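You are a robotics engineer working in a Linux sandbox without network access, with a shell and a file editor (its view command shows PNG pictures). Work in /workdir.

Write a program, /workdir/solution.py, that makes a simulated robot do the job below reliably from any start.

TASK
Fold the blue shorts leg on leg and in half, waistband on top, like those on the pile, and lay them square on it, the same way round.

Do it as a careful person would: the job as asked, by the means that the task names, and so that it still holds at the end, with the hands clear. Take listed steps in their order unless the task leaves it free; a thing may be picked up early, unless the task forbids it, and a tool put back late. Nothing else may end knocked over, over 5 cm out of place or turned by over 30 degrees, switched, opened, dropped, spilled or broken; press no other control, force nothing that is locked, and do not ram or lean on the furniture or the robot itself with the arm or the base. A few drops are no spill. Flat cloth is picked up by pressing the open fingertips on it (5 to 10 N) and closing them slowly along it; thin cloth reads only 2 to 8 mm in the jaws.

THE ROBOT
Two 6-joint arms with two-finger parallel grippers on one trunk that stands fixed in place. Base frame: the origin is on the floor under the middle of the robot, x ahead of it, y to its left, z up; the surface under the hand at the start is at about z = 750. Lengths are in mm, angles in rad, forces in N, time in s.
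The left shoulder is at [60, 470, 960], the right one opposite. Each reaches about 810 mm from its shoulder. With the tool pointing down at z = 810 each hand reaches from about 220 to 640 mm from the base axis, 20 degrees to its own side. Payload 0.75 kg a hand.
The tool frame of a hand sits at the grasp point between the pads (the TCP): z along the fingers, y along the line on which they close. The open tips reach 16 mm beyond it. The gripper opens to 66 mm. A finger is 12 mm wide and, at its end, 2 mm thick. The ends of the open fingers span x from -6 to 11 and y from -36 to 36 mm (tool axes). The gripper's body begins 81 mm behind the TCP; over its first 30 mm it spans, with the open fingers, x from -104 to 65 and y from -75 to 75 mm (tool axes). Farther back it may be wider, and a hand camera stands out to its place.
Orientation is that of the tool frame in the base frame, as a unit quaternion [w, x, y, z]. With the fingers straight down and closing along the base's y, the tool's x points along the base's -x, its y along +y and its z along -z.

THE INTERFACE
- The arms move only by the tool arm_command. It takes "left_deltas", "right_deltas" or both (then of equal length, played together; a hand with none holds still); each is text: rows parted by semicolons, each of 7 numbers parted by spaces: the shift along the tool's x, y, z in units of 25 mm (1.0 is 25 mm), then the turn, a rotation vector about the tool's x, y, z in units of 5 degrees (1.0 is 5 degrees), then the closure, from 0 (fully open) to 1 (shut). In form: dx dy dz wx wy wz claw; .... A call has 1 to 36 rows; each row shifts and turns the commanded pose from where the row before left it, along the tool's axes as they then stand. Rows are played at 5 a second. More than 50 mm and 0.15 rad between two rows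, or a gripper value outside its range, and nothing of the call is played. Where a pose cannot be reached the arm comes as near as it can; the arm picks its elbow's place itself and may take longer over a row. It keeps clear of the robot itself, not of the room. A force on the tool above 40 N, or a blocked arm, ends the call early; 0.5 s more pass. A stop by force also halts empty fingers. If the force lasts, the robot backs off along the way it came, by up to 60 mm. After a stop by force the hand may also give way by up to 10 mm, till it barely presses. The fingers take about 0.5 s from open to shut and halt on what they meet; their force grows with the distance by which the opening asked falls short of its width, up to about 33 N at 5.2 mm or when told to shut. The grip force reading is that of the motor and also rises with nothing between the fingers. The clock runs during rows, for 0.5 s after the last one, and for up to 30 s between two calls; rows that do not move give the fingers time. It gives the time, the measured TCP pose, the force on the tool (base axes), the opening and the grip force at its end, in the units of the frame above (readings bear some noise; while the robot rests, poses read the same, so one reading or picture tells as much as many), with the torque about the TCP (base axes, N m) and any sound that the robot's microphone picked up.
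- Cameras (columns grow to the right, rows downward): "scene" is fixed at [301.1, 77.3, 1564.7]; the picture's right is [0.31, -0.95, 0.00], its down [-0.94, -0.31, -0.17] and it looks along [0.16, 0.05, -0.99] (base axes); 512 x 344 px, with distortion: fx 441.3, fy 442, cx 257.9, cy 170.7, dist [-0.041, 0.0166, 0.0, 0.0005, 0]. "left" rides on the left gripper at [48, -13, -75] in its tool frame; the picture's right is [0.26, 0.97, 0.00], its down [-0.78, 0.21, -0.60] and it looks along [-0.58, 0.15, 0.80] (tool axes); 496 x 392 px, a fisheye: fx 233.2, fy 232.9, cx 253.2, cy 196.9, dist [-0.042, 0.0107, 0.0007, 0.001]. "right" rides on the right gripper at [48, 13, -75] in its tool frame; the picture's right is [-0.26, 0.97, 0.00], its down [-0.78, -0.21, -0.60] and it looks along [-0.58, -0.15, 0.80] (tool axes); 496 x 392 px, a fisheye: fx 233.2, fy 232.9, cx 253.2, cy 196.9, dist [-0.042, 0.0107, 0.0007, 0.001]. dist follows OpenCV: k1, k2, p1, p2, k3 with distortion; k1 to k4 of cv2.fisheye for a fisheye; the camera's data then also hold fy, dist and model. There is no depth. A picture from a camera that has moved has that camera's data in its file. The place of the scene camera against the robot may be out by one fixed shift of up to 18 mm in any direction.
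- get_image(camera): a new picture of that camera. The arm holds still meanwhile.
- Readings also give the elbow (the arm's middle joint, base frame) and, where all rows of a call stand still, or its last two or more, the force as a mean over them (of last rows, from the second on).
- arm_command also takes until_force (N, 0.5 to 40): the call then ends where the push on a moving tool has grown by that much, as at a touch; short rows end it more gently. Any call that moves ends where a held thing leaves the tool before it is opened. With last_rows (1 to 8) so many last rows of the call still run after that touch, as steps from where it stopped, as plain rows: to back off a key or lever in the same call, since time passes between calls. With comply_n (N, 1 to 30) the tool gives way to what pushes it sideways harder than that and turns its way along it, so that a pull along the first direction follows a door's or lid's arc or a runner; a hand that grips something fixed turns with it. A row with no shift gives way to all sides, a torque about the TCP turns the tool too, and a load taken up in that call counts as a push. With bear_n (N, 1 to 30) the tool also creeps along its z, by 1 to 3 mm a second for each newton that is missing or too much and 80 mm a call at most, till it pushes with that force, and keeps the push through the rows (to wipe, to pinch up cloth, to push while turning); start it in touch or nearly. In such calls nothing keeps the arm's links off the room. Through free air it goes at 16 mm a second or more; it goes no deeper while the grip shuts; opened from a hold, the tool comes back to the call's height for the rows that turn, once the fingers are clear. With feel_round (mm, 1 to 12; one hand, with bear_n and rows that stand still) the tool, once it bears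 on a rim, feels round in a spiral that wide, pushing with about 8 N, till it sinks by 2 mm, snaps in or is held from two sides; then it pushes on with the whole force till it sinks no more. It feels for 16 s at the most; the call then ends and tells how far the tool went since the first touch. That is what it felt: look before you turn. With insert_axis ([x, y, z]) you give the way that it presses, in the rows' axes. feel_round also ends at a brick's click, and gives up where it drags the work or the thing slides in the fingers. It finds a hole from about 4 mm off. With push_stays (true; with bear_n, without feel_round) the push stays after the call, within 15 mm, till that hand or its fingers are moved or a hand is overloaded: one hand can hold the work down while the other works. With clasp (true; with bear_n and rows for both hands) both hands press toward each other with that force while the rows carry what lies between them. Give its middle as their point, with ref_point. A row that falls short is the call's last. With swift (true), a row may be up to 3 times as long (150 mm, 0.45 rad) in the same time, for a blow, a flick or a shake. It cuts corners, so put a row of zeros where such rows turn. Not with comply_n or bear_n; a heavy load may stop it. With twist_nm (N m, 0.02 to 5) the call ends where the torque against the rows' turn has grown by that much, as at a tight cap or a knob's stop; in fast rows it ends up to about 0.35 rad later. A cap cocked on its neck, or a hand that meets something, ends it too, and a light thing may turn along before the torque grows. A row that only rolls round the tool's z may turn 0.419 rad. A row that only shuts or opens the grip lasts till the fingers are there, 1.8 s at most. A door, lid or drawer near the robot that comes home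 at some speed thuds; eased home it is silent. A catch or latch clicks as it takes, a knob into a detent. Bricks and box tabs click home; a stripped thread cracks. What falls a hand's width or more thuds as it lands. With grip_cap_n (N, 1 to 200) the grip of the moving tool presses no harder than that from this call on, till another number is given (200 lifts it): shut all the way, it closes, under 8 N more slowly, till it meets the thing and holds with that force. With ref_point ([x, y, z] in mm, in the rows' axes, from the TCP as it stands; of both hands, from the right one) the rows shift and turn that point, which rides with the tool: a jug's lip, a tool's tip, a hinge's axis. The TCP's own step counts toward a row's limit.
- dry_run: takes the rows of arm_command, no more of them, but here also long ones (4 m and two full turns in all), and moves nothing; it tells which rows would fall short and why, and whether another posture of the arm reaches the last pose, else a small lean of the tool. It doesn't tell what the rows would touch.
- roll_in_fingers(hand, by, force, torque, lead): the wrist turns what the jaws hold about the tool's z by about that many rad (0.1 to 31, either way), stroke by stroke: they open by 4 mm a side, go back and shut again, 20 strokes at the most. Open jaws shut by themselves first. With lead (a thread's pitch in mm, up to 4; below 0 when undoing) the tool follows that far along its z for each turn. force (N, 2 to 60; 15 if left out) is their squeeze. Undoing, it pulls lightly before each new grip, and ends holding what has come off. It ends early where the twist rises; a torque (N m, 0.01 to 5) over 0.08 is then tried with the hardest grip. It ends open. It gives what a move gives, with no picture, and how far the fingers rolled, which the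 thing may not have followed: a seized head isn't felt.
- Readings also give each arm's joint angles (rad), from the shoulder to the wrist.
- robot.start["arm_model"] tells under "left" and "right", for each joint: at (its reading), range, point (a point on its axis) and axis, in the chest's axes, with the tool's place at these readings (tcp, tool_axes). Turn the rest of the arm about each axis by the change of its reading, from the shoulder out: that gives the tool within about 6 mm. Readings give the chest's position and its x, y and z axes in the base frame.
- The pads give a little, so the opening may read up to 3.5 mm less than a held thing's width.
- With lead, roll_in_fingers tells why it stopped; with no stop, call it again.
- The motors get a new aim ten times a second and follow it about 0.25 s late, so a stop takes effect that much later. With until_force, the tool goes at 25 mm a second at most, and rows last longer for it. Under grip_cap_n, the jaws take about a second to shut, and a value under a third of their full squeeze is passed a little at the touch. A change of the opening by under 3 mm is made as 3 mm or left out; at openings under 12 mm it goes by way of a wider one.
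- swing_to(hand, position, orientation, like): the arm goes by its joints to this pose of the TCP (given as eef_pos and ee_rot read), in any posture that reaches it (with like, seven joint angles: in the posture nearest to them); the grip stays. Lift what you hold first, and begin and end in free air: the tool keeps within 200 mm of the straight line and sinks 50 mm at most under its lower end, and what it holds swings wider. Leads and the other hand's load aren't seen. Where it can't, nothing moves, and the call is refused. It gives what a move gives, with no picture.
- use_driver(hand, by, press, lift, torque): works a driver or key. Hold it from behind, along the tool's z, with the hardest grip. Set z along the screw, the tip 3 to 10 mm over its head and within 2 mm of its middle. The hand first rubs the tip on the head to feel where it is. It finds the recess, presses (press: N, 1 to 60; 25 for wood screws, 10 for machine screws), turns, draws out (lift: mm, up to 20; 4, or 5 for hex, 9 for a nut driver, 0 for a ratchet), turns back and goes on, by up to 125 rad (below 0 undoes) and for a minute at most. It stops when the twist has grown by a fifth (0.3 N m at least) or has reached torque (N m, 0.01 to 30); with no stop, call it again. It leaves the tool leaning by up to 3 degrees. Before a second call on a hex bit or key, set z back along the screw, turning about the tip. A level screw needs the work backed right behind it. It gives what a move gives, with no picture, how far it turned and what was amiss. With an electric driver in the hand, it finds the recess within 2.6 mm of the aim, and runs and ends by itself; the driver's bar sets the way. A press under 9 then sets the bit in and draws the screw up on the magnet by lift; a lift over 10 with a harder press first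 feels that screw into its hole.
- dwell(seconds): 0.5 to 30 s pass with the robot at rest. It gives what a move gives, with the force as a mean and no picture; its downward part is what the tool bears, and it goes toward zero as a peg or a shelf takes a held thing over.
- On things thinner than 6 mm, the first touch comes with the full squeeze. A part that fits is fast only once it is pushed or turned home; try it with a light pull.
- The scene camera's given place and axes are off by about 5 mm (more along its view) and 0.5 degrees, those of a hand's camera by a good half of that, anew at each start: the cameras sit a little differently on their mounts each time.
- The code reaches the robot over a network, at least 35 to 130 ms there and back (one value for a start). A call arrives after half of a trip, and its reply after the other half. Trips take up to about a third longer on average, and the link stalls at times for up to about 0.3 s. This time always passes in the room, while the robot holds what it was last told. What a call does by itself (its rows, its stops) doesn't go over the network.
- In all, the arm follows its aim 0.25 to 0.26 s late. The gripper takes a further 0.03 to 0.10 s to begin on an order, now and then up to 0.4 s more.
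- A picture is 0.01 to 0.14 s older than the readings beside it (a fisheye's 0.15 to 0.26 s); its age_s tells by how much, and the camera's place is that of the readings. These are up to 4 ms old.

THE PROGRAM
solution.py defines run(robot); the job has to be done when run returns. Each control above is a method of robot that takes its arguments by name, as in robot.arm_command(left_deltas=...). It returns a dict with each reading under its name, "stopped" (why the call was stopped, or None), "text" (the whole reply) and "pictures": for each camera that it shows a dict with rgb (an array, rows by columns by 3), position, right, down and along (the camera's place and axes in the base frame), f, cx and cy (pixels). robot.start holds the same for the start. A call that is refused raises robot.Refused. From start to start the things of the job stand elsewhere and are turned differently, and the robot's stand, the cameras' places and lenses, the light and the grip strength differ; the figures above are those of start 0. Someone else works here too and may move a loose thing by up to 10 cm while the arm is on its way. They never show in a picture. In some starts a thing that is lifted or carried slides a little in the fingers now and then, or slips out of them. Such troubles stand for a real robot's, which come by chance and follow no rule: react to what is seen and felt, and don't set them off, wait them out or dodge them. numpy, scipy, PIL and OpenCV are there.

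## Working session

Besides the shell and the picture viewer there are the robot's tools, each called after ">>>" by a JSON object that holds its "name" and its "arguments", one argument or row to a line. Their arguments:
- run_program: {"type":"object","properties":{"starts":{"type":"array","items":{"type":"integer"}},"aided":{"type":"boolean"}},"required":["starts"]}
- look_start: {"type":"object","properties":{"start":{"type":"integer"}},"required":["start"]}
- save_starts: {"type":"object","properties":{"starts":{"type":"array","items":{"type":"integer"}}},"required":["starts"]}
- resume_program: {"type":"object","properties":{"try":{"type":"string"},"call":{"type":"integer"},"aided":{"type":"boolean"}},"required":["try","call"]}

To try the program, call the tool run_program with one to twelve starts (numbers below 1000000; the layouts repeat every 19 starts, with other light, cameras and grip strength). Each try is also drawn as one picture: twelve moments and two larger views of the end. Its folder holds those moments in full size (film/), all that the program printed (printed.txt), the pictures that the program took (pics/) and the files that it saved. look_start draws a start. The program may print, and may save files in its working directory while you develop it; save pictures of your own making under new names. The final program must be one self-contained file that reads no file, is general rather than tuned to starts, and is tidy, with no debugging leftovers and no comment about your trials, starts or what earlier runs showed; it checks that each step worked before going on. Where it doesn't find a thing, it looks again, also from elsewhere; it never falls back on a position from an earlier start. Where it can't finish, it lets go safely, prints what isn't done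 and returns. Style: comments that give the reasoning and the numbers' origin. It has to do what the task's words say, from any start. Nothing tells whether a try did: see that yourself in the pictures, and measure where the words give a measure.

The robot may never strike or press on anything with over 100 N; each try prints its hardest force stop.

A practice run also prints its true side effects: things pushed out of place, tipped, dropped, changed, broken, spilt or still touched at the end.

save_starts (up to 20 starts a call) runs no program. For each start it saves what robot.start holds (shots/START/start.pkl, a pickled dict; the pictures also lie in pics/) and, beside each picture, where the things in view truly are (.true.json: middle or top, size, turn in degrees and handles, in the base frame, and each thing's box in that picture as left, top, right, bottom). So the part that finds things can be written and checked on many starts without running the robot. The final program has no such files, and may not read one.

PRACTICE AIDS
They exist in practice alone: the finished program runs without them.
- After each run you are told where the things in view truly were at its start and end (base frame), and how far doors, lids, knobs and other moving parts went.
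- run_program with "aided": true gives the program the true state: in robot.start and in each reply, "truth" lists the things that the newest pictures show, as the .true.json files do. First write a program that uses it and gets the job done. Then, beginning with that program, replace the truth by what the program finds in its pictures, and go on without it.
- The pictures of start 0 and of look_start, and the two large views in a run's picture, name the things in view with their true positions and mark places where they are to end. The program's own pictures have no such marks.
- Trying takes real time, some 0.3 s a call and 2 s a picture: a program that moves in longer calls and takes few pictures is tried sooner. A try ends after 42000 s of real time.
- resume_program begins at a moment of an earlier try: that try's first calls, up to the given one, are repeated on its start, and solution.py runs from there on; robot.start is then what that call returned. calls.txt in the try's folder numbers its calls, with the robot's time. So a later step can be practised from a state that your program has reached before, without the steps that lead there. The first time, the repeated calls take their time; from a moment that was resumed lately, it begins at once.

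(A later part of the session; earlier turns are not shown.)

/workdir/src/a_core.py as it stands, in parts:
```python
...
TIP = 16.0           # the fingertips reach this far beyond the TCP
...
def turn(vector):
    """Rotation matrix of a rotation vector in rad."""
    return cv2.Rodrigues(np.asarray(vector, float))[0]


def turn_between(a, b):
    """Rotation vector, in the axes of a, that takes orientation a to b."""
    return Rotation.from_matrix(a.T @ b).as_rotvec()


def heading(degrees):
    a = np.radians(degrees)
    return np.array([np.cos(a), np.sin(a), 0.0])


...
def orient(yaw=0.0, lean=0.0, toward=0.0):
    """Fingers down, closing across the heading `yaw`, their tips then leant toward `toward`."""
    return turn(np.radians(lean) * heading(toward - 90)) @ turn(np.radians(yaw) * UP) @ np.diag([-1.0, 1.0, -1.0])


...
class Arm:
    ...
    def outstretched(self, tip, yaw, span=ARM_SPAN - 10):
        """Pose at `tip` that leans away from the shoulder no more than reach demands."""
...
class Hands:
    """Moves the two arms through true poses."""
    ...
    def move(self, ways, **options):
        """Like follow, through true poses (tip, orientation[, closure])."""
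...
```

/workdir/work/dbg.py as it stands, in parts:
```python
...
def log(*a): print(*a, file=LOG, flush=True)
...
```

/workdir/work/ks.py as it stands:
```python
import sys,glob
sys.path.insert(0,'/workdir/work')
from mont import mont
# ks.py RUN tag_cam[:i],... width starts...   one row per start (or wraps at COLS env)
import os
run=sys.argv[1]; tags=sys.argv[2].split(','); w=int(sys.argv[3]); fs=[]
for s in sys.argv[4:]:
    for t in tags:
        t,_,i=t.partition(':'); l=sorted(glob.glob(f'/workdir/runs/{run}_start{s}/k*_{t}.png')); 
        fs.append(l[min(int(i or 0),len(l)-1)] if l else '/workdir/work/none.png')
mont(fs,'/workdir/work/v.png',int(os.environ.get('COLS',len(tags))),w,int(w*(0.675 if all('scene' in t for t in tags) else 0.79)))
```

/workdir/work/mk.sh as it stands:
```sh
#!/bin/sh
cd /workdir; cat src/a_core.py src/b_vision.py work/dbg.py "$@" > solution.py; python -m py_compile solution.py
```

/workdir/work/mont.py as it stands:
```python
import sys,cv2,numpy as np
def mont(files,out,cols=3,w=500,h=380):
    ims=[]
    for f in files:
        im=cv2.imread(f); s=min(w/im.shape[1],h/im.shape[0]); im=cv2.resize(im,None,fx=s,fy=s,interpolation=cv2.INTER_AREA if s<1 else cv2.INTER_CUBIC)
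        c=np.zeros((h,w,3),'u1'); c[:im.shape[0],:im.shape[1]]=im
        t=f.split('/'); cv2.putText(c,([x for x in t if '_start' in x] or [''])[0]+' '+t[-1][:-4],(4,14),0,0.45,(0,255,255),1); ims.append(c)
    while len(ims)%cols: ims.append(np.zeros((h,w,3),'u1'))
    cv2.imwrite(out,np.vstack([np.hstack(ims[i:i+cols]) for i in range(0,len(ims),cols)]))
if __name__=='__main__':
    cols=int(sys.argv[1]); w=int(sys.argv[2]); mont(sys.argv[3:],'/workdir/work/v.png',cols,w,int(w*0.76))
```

View /workdir/work/v.png

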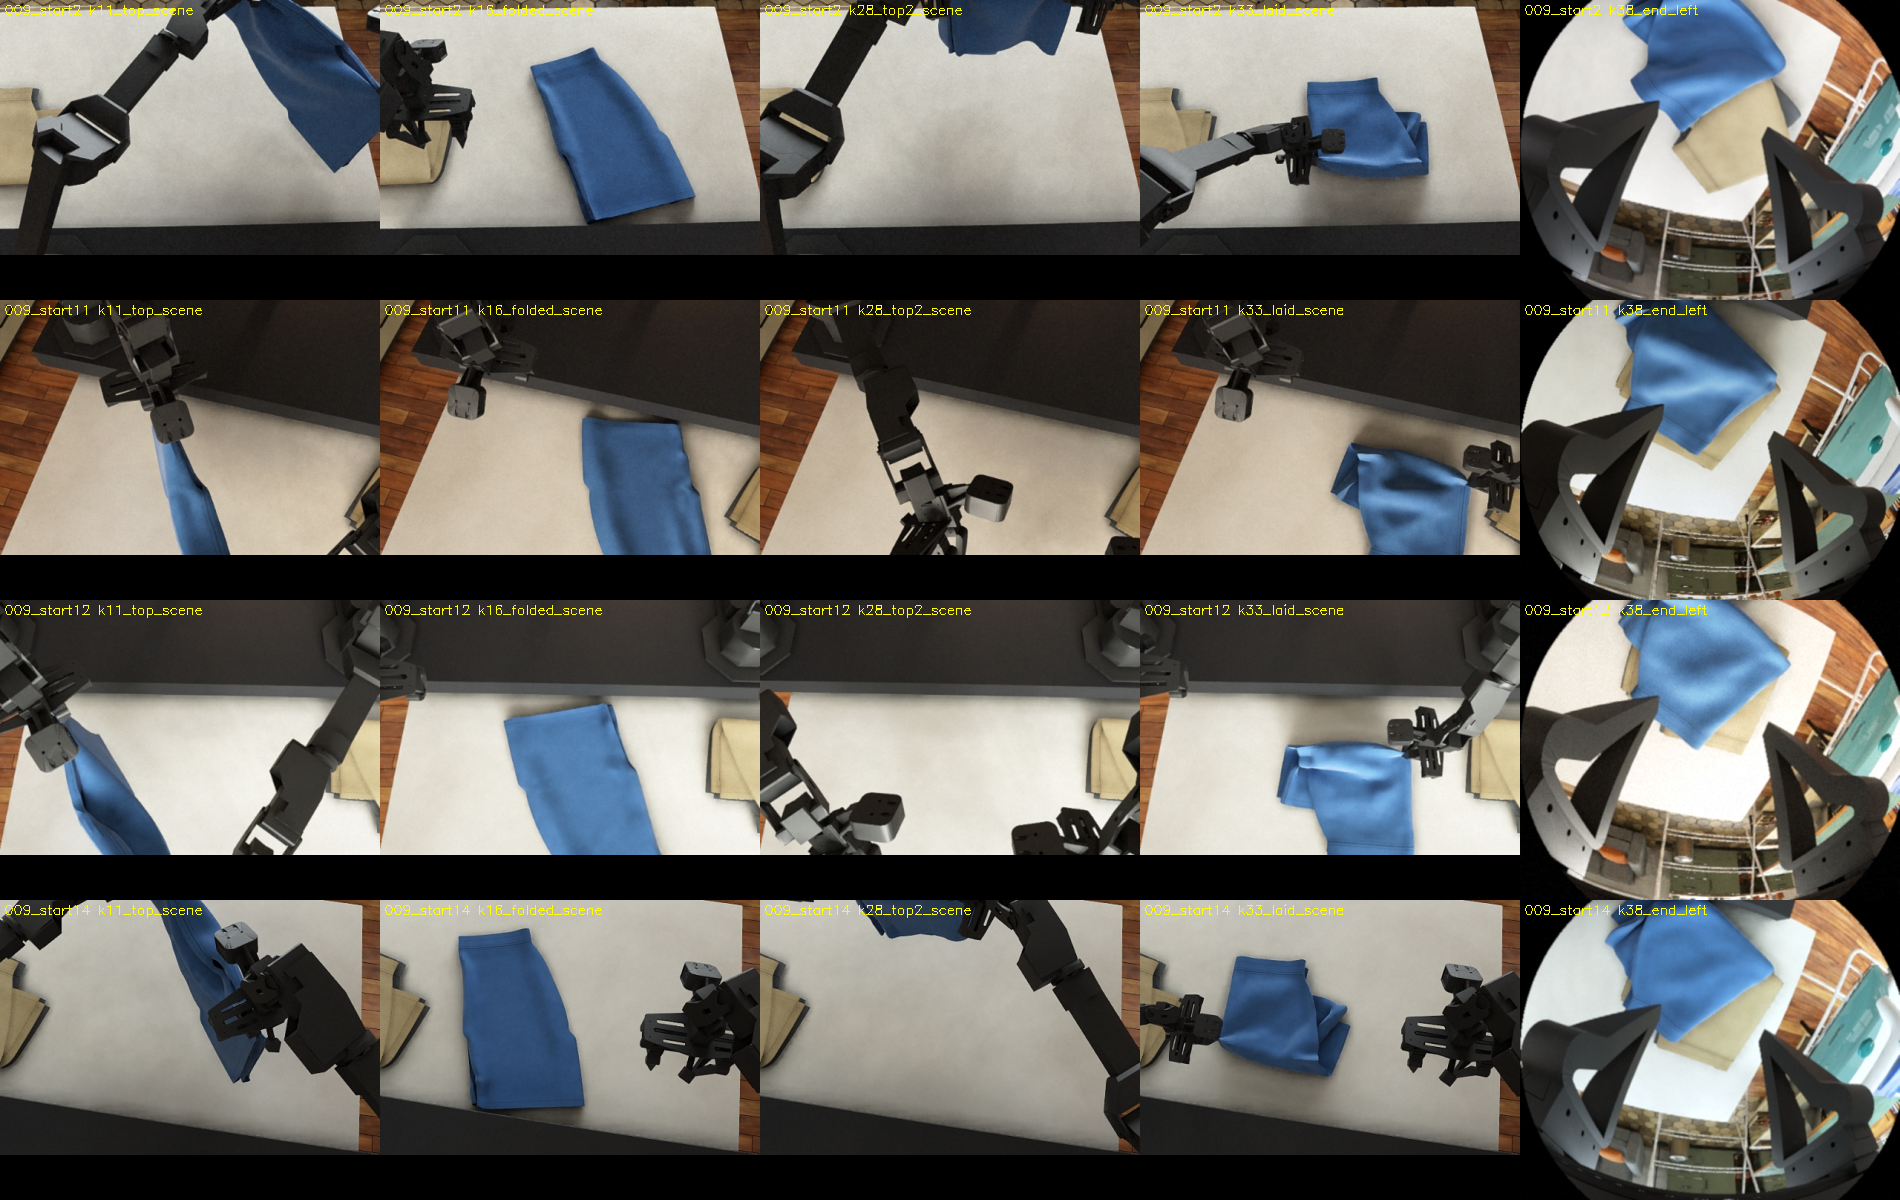

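```bash
cd /workdir; for s in 2 11 12 14 3 7 10 16; do echo == $s; grep -E "# (top|mid|down|folded) own|^(top|down) t" runs/009_start$s/log.txt | cut -c1-170; done; cat runs/009_start2/printed.txt | head -20
```

```text
== 2
top t=59.3 l tip=[ 676.   46. 1040.] off=[-4.  6. 10.] F=[-15.  10.  -3.] gap=4.4 sq=33.7
top t=59.3 r tip=[ 361. -174. 1047.] off=[-3. -1. -3.] F=[ 2.  1. -5.] gap=3.4 sq=33.1
  # top own [[316, -205, 792], [295, -169, 793], [711, 78, 874], [725, 51, 882]] neck [688.0, 83.0, 1064.0] top 1064.0
  # mid own [[276, -171, 753], [250, -108, 751], [663, 136, 762], [688, 100, 775]] neck [653.0, 156.0, 958.0] top 958.0
down t=64.1 l tip=[595. 232. 787.] off=[ 7. -2. 17.] F=[2. 0. 2.] gap=4.4 sq=32.7
down t=64.1 r tip=[226. 120. 780.] off=[ 2. -2. 10.] F=[ -4. -17.   2.] gap=3.4 sq=32.9
  # down own [[247, -130, 754], [230, -66, 751], [679, 112, 751], [681, 104, 769]] neck [636.0, 240.0, 811.0] top 814.0
  # folded own [[247, -130, 754], [230, -66, 751], [679, 111, 751], [682, 103, 769]] neck [622.0, 288.0, 767.0] top 778.0
== 11
top t=67.2 l tip=[ 682.   50. 1040.] off=[ 2. 10. 10.] F=[-14.  10.  -3.] gap=6.5 sq=4.7
top t=67.2 r tip=[ 365. -171. 1052.] off=[-7. -4.  2.] F=[-7. -4. -6.] gap=4.1 sq=23.6
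  # top own [[304, -226, 817], [304, -186, 796], [699, 91, 872], [711, 43, 869]] neck [694.0, 78.0, 1059.0] top 1069.0
  # mid own [[256, -163, 752], [240, -88, 753], [667, 143, 761], [678, 87, 766]] neck [654.0, 150.0, 953.0] top 953.0
down t=72.7 l tip=[592. 235. 786.] off=[ 4.  1. 16.] F=[-6.  2.  2.] gap=6.8 sq=4.7
down t=72.7 r tip=[234. 121. 776.] off=[ 1. -5.  6.] F=[ -3. -14.   2.] gap=4.1 sq=23.2
  # down own [[225, -114, 752], [232, -67, 751], [675, 125, 752], [671, 94, 759]] neck [628.0, 240.0, 805.0] top 805.0
  # folded own [[226, -116, 752], [232, -67, 751], [676, 124, 752], [671, 94, 759]] neck [618.0, 282.0, 770.0] top 773.0
== 12
top t=60.3 l tip=[ 675.   44. 1042.] off=[-4.  4. 12.] F=[-18.  14.  -4.] gap=7.2 sq=7.4
top t=60.3 r tip=[ 360. -174. 1047.] off=[-4. -1. -3.] F=[ 1.  2. -5.] gap=3.6 sq=25.6
  # top own [[318, -216, 792], [297, -182, 793], [707, 78, 860], [729, 34, 880]] neck [691.0, 84.0, 1055.0] top 1058.0
  # mid own [[267, -162, 752], [247, -110, 751], [657, 133, 751], [692, 83, 778]] neck [655.0, 157.0, 949.0] top 952.0
down t=65.3 l tip=[592. 232. 790.] off=[ 4. -2. 19.] F=[ 2. -1.  3.] gap=7.2 sq=7.2
down t=65.3 r tip=[225. 119. 779.] off=[ 2. -3.  9.] F=[ -4. -18.   1.] gap=3.6 sq=24.7
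  # down own [[247, -134, 759], [238, -108, 751], [656, 130, 751], [683, 88, 771]] neck [632.0, 248.0, 805.0] top 807.0
  # folded own [[247, -135, 758], [238, -108, 751], [657, 130, 751], [683, 84, 771]] neck [635.0, 271.0, 763.0] top 779.0
== 14
top t=64.3 l tip=[ 675.   45. 1043.] off=[-5.  6. 13.] F=[-15.  10.  -3.] gap=6.3 sq=4.1
top t=64.3 r tip=[ 360. -171. 1048.] off=[-8. -1. -2.] F=[-8. -7. -6.] gap=5.2 sq=22.5
  # top own [[295, -212, 808], [284, -175, 808], [695, 84, 861], [715, 38, 868]] neck [693.0, 76.0, 1056.0] top 1060.0
  # mid own [[252, -154, 753], [235, -91, 752], [669, 124, 753], [677, 93, 763]] neck [657.0, 151.0, 950.0] top 950.0
down t=69.4 l tip=[594. 230. 789.] off=[ 6. -3. 19.] F=[-2.  0.  2.] gap=5.9 sq=3.2
down t=69.4 r tip=[228. 121. 773.] off=[-0. -2.  3.] F=[ -4. -17.   4.] gap=5.2 sq=22.1
  # down own [[226, -119, 755], [218, -54, 751], [672, 108, 752], [669, 97, 770]] neck [631.0, 240.0, 801.0] top 804.0
  # folded own [[226, -119, 754], [218, -54, 751], [672, 107, 751], [670, 96, 768]] neck [620.0, 284.0, 767.0] top 777.0
== 3
top t=69.8 l tip=[ 676.   45. 1040.] off=[-4.  5. 10.] F=[-12.   9.  -2.] gap=7.7 sq=4.2
top t=69.8 r tip=[ 364. -174. 1053.] off=[ 0. -1.  3.] F=[10. 10.  3.] gap=6.6 sq=5.0
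  # top own [[302, -228, 834], [274, -191, 829], [688, 70, 850], [714, 31, 872]] neck [694.0, 85.0, 1046.0] top 1076.0
  # mid own [[246, -155, 754], [213, -97, 754], [641, 135, 751], [676, 82, 767]] neck [654.0, 159.0, 938.0] top 963.0
down t=75.3 l tip=[594. 231. 790.] off=[ 6. -3. 20.] F=[ 1. -1.  2.] gap=7.8 sq=5.1
down t=75.3 r tip=[233. 123. 790.] off=[ 9.  1. 20.] F=[ -3. -13.   1.] gap=6.6 sq=5.6
  # down own [[221, -111, 766], [213, -90, 751], [641, 135, 752], [672, 84, 765]] neck [632.0, 251.0, 798.0] top 811.0
  # folded own [[222, -113, 765], [213, -90, 751], [641, 135, 752], [673, 80, 765]] neck [633.0, 269.0, 762.0] top 779.0
== 7
top t=61.8 l tip=[ 677.   45. 1039.] off=[-3.  5.  9.] F=[-16.  11.  -3.] gap=4.3 sq=28.9
top t=61.8 r tip=[ 361. -177. 1046.] off=[-3. -4. -4.] F=[ 0.  1. -6.] gap=4.0 sq=29.4
  # top own [[316, -225, 809], [302, -190, 792], [703, 85, 864], [722, 39, 879]] neck [690.0, 81.0, 1058.0] top 1063.0
  # mid own [[262, -159, 755], [244, -105, 753], [669, 132, 758], [687, 86, 778]] neck [653.0, 155.0, 956.0] top 956.0
down t=67.1 l tip=[594. 231. 789.] off=[ 6. -2. 19.] F=[ 2. -2.  4.] gap=4.3 sq=29.2
down t=67.1 r tip=[225. 121. 781.] off=[ 2. -1. 11.] F=[ -2. -12.   2.] gap=4.3 sq=29.1
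  # down own [[230, -111, 755], [227, -65, 751], [678, 110, 752], [675, 100, 771]] neck [635.0, 241.0, 809.0] top 810.0
  # folded own [[230, -112, 755], [227, -65, 751], [678, 109, 752], [675, 100, 771]] neck [622.0, 287.0, 766.0] top 785.0
== 10
top t=59.1 l tip=[ 674.   44. 1040.] off=[-5.  4. 10.] F=[-14.  12.  -3.] gap=4.4 sq=27.5
top t=59.1 r tip=[ 363. -174. 1047.] off=[-1. -1. -3.] F=[ 2.  1. -5.] gap=3.7 sq=32.9
  # top own [[331, -222, 792], [312, -186, 790], [719, 73, 874], [737, 33, 881]] neck [696.0, 78.0, 1064.0] top 1064.0
  # mid own [[284, -176, 755], [251, -98, 752], [674, 134, 767], [696, 93, 776]] neck [660.0, 153.0, 961.0] top 961.0
down t=64.3 l tip=[591. 232. 788.] off=[ 3. -1. 18.] F=[-8.  5.  2.] gap=4.4 sq=26.7
down t=64.3 r tip=[225. 121. 786.] off=[ 2. -1. 16.] F=[ -4. -17.   1.] gap=3.7 sq=33.3
  # down own [[251, -130, 757], [234, -64, 751], [682, 118, 752], [688, 100, 759]] neck [640.0, 241.0, 809.0] top 811.0
  # folded own [[251, -131, 756], [233, -63, 751], [683, 116, 752], [688, 98, 759]] neck [628.0, 285.0, 769.0] top 780.0
== 16
top t=64.3 l tip=[ 680.   44. 1044.] off=[-0.  4. 14.] F=[ 5. -3.  3.] gap=7.5 sq=6.2
top t=64.3 r tip=[ 364. -171. 1046.] off=[-4. -1. -4.] F=[ 0.  1. -6.] gap=3.6 sq=24.7
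  # top own [[306, -209, 797], [280, -196, 813], [690, 65, 858], [724, 35, 880]] neck [693.0, 79.0, 1051.0] top 1068.0
  # mid own [[251, -146, 754], [219, -112, 751], [648, 118, 751], [674, 102, 766]] neck [651.0, 156.0, 942.0] top 956.0
down t=69.3 l tip=[594. 230. 788.] off=[ 6. -4. 18.] F=[-3.  0.  2.] gap=7.8 sq=6.6
down t=69.3 r tip=[231. 122. 782.] off=[ 3. -1. 12.] F=[ -4. -16.   1.] gap=3.6 sq=25.6
  # down own [[238, -127, 752], [211, -91, 751], [650, 112, 751], [671, 108, 759]] neck [628.0, 245.0, 801.0] top 806.0
  # folded own [[238, -127, 752], [211, -91, 751], [650, 112, 751], [671, 108, 759]] neck [613.0, 291.0, 766.0] top 779.0
```

```bash
cd /workdir; python work/ks.py 009 top_right,piece_left,piece_right,lift2_right 480 2 10 14
```

```text
(no output)
```

View /workdir/work/v.png

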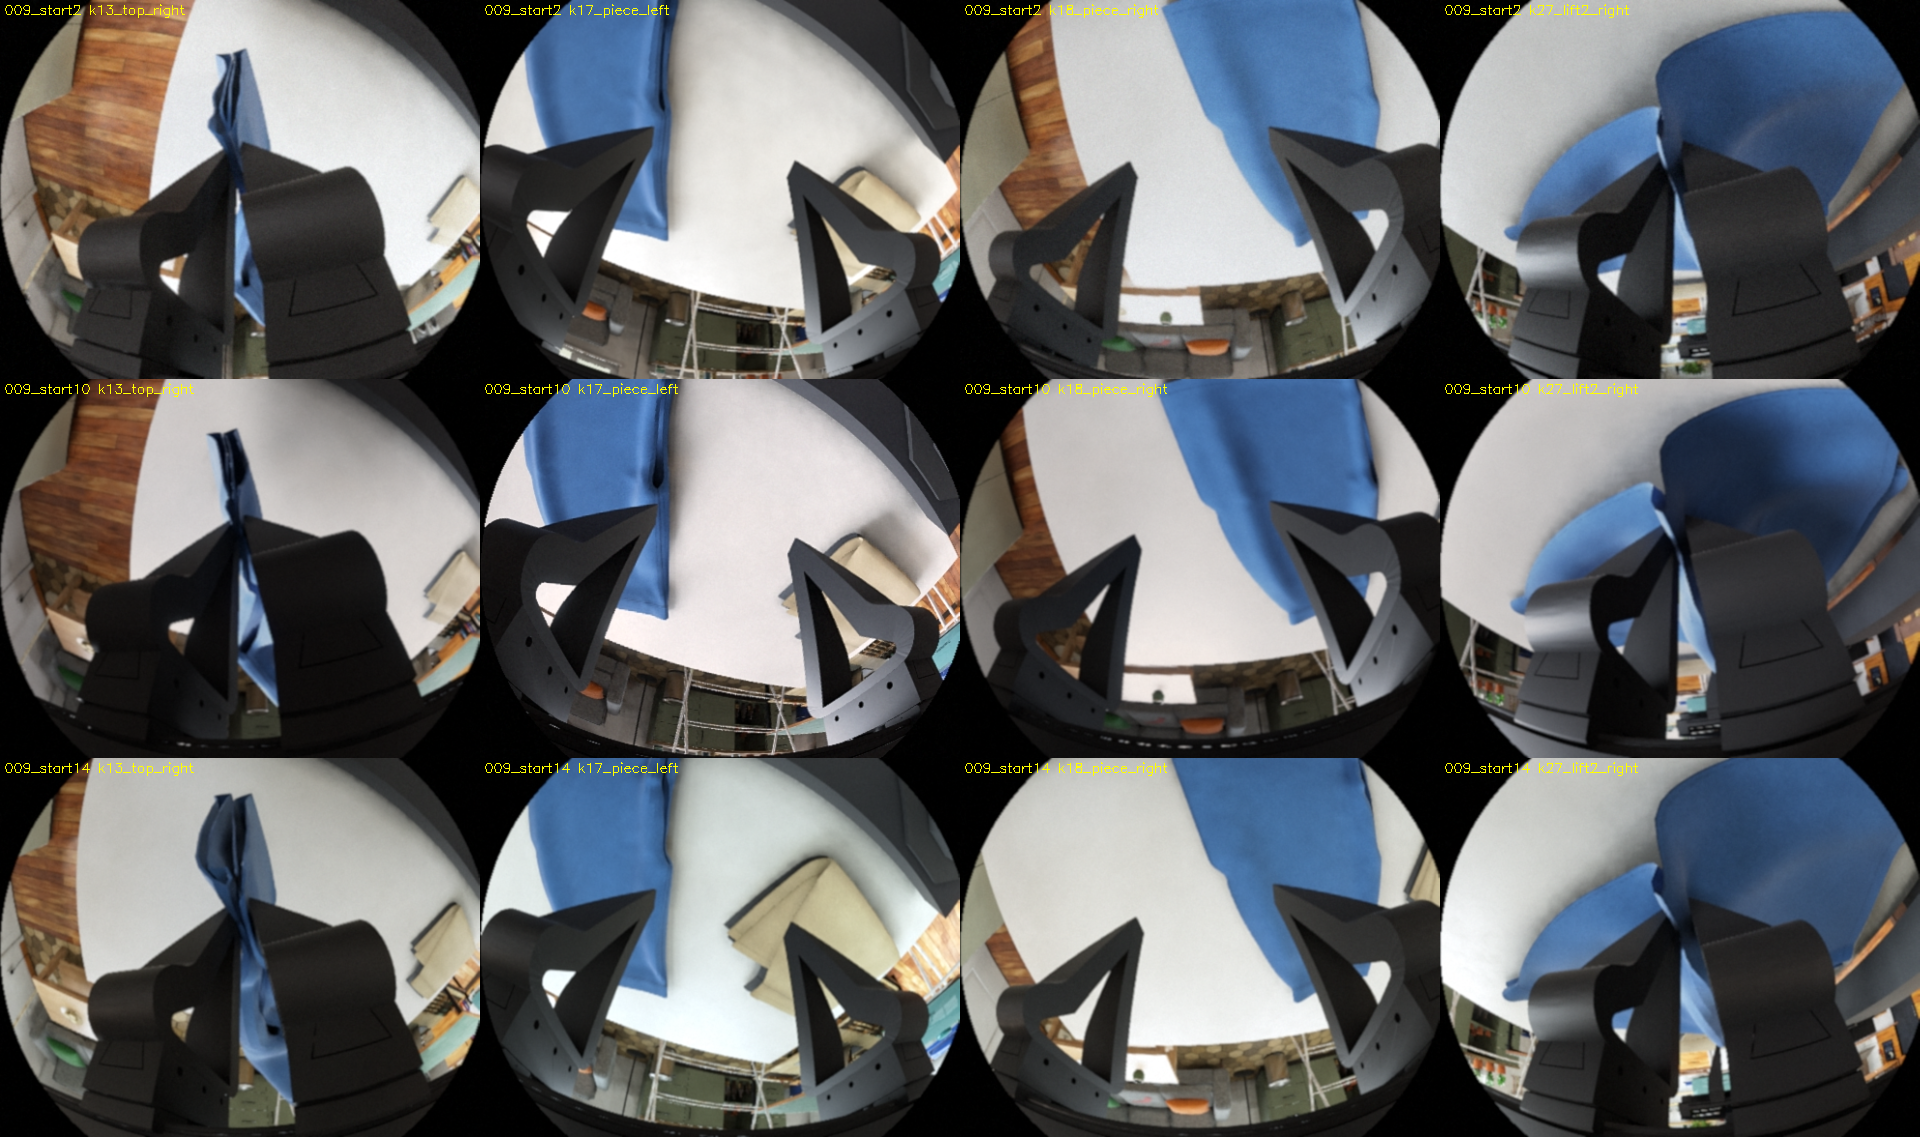

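```bash
cd /workdir; cat > work/p1.py <<'E'

def row(arm, tip, R):
    old_tip, old = arm.command
    shift = old.T @ (tip - old_tip - TIP * (R - old)[:, 2]) / 25
    return ' '.join('%.4f' % v for v in (*shift, *np.degrees(turn_between(old, R)) / 5, 1))
def run(robot):
    hands = Hands(robot); L, R = hands['left'], hands['right']
    hands.move({'left': [(np.array([400, 450, 1000.]), orient(0), 1)], 'right': [(np.array([330, 50, 900.]), orient(68, 40, 68), 1)]})
    for q in (0, 15, 30):
        for lean in (35, 50):
            for x in (180, 210, 240, 270):
                Q = turn(np.radians(q) * heading(-22 - 90)) @ orient(68, lean, 68)
                r = robot.dry_run(right_deltas=row(R, np.array([x, 168, 800.]), Q))
                log(q, lean, x, r['text'][:260].replace('\n', ' '))
    log([k for k in r])
    hands.move({'right': [R.outstretched(np.array([640, -380, 1025.]), -17)]})
    hands.move({'left': [L.outstretched(np.array([290, -100, 1025.]), -17)]})
    for x, y in ((260, -230), (260, -265), (260, -290), (230, -290), (290, -265)):
        r = robot.dry_run(left_deltas=row(L, *L.outstretched(np.array([x, y, 1025.]), -17, 590)))
        log(x, y, r['text'][:260].replace('\n', ' '))
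E
work/mk.sh work/p1.py
```

```text
(no output)
```

>>> {"name": "run_program", "arguments": {
  "starts": [2],
  "aided": true
}}

```text
start 2: the program ran to its end; ended at 11 s after 32 calls; force stops 0; side effects: none; picture: runs/010_start2/film.png
truly, at the start (base frame, mm): blue shorts middle [462.0, 64.0, 753.0], its own corners (two of the hem, then the upper outer ends) [[215.0, -246.0, 756.0], [233.0, 388.0, 756.0], [709.0, 256.0, 757.0], [698.0, -137.0, 760.0]], the middle of its top edge [704.0, 57.0, 753.0], 100% lying open; folded beige shorts middle [424.0, 645.0, 774.0], turned -88.0 degrees; folded grey shorts middle [417.0, 631.0, 758.0], turned -91.0 degrees
truly, at the end (base frame, mm): blue shorts middle [462.0, 64.0, 753.0], its own corners (two of the hem, then the upper outer ends) [[215.0, -246.0, 756.0], [233.0, 388.0, 756.0], [709.0, 256.0, 757.0], [698.0, -137.0, 760.0]], the middle of its top edge [704.0, 57.0, 753.0], 100% lying open
```

```bash
cd /workdir; cat $(ls -d runs/*_start2 | tail -1)/log.txt
```

```text
0 35 180 right hand would fall short: row 1 (row 1: the arm would meet the robot's body; short by 22.0 mm and 0.017 rad; no clear posture reaches the last pose from here)
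0 35 210 every row is in reach
0 35 240 every row is in reach
0 35 270 every row is in reach
0 50 180 right hand would fall short: row 1 (row 1: the arm would meet the robot's body; short by 29.0 mm and 0.017 rad; no clear posture reaches the last pose from here)
0 50 210 right hand would fall short: row 1 (row 1: the arm would meet the robot's body; short by 20.0 mm and 0.017 rad; no clear posture reaches the last pose from here; it does with the tool turned by [-0.244, 0.105, 0.0] rad about the base axes)
0 50 240 every row is in reach
0 50 270 every row is in reach
15 35 180 right hand would fall short: row 1 (row 1: the arm would meet the robot's body; short by 28.0 mm and 0.035 rad; no clear posture reaches the last pose from here)
15 35 210 right hand would fall short: row 1 (row 1: the arm would meet the robot's body; short by 5.0 mm and 0.0 rad; no clear posture reaches the last pose from here; it does with the tool turned by [0.035, 0.209, 0.157] rad about the base axes)
15 35 240 every row is in reach
15 35 270 every row is in reach
15 50 180 right hand would fall short: row 1 (row 1: the arm would meet the robot's body; short by 35.0 mm and 0.052 rad; no clear posture reaches the last pose from here)
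15 50 210 right hand would fall short: row 1 (row 1: the arm would meet the robot's body; short by 23.0 mm and 0.035 rad; no clear posture reaches the last pose from here; it does with the tool turned by [-0.314, 0.384, 0.175] rad about the base axes)
15 50 240 right hand would fall short: row 1 (row 1: the arm would meet the robot's body; short by 11.0 mm and 0.017 rad; no clear posture reaches the last pose from here; it does with the tool turned by [-0.227, 0.105, -0.07] rad about the base axes)
15 50 270 every row is in reach
30 35 180 right hand would fall short: row 1 (row 1: the arm would meet the robot's body; short by 35.0 mm and 0.087 rad; no clear posture reaches the last pose from here)
30 35 210 right hand would fall short: row 1 (row 1: the arm would meet the robot's body; short by 17.0 mm and 0.035 rad; no clear posture reaches the last pose from here; it does with the tool turned by [0.017, 0.454, 0.279] rad about the base axes)
30 35 240 right hand would fall short: row 1 (row 1: the arm would meet the robot's body; short by 6.0 mm and 0.017 rad; no clear posture reaches the last pose from here; it does with the tool turned by [0.0, 0.227, 0.14] rad about the base axes)
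30 35 270 right hand would fall short: row 1 (row 1: the arm would meet the robot's body; short by 5.0 mm and 0.017 rad; no clear posture reaches the last pose from here; it does with the tool turned by [0.0, 0.227, 0.14] rad about the base axes)
30 50 180 right hand would fall short: row 1 (row 1: the arm would meet the robot's body; short by 42.0 mm and 0.105 rad; no clear posture reaches the last pose from here)
30 50 210 right hand would fall short: row 1 (row 1: the arm would meet the robot's body; short by 31.0 mm and 0.087 rad; no clear posture reaches the last pose from here)
30 50 240 right hand would fall short: row 1 (row 1: the arm would meet the robot's body; short by 26.0 mm and 0.07 rad; no clear posture reaches the last pose from here; it does with the tool turned by [-0.175, 0.192, 0.035] rad about the base axes)
30 50 270 right hand would fall short: row 1 (row 1: the arm would meet the robot's body; short by 23.0 mm and 0.07 rad; no clear posture reaches the last pose from here; it does with the tool turned by [-0.175, 0.192, 0.035] rad about the base axes)
['stopped', 'text', 'right hand would fall short', 'truth', 'pictures']
260 -230 every row is in reach
260 -265 every row is in reach
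260 -290 left hand would fall short: row 1 (row 1: the arm is stretched; short by 13.0 mm and 0.035 rad; no clear posture reaches the last pose from here)
230 -290 every row is in reach
290 -265 every row is in reach
```

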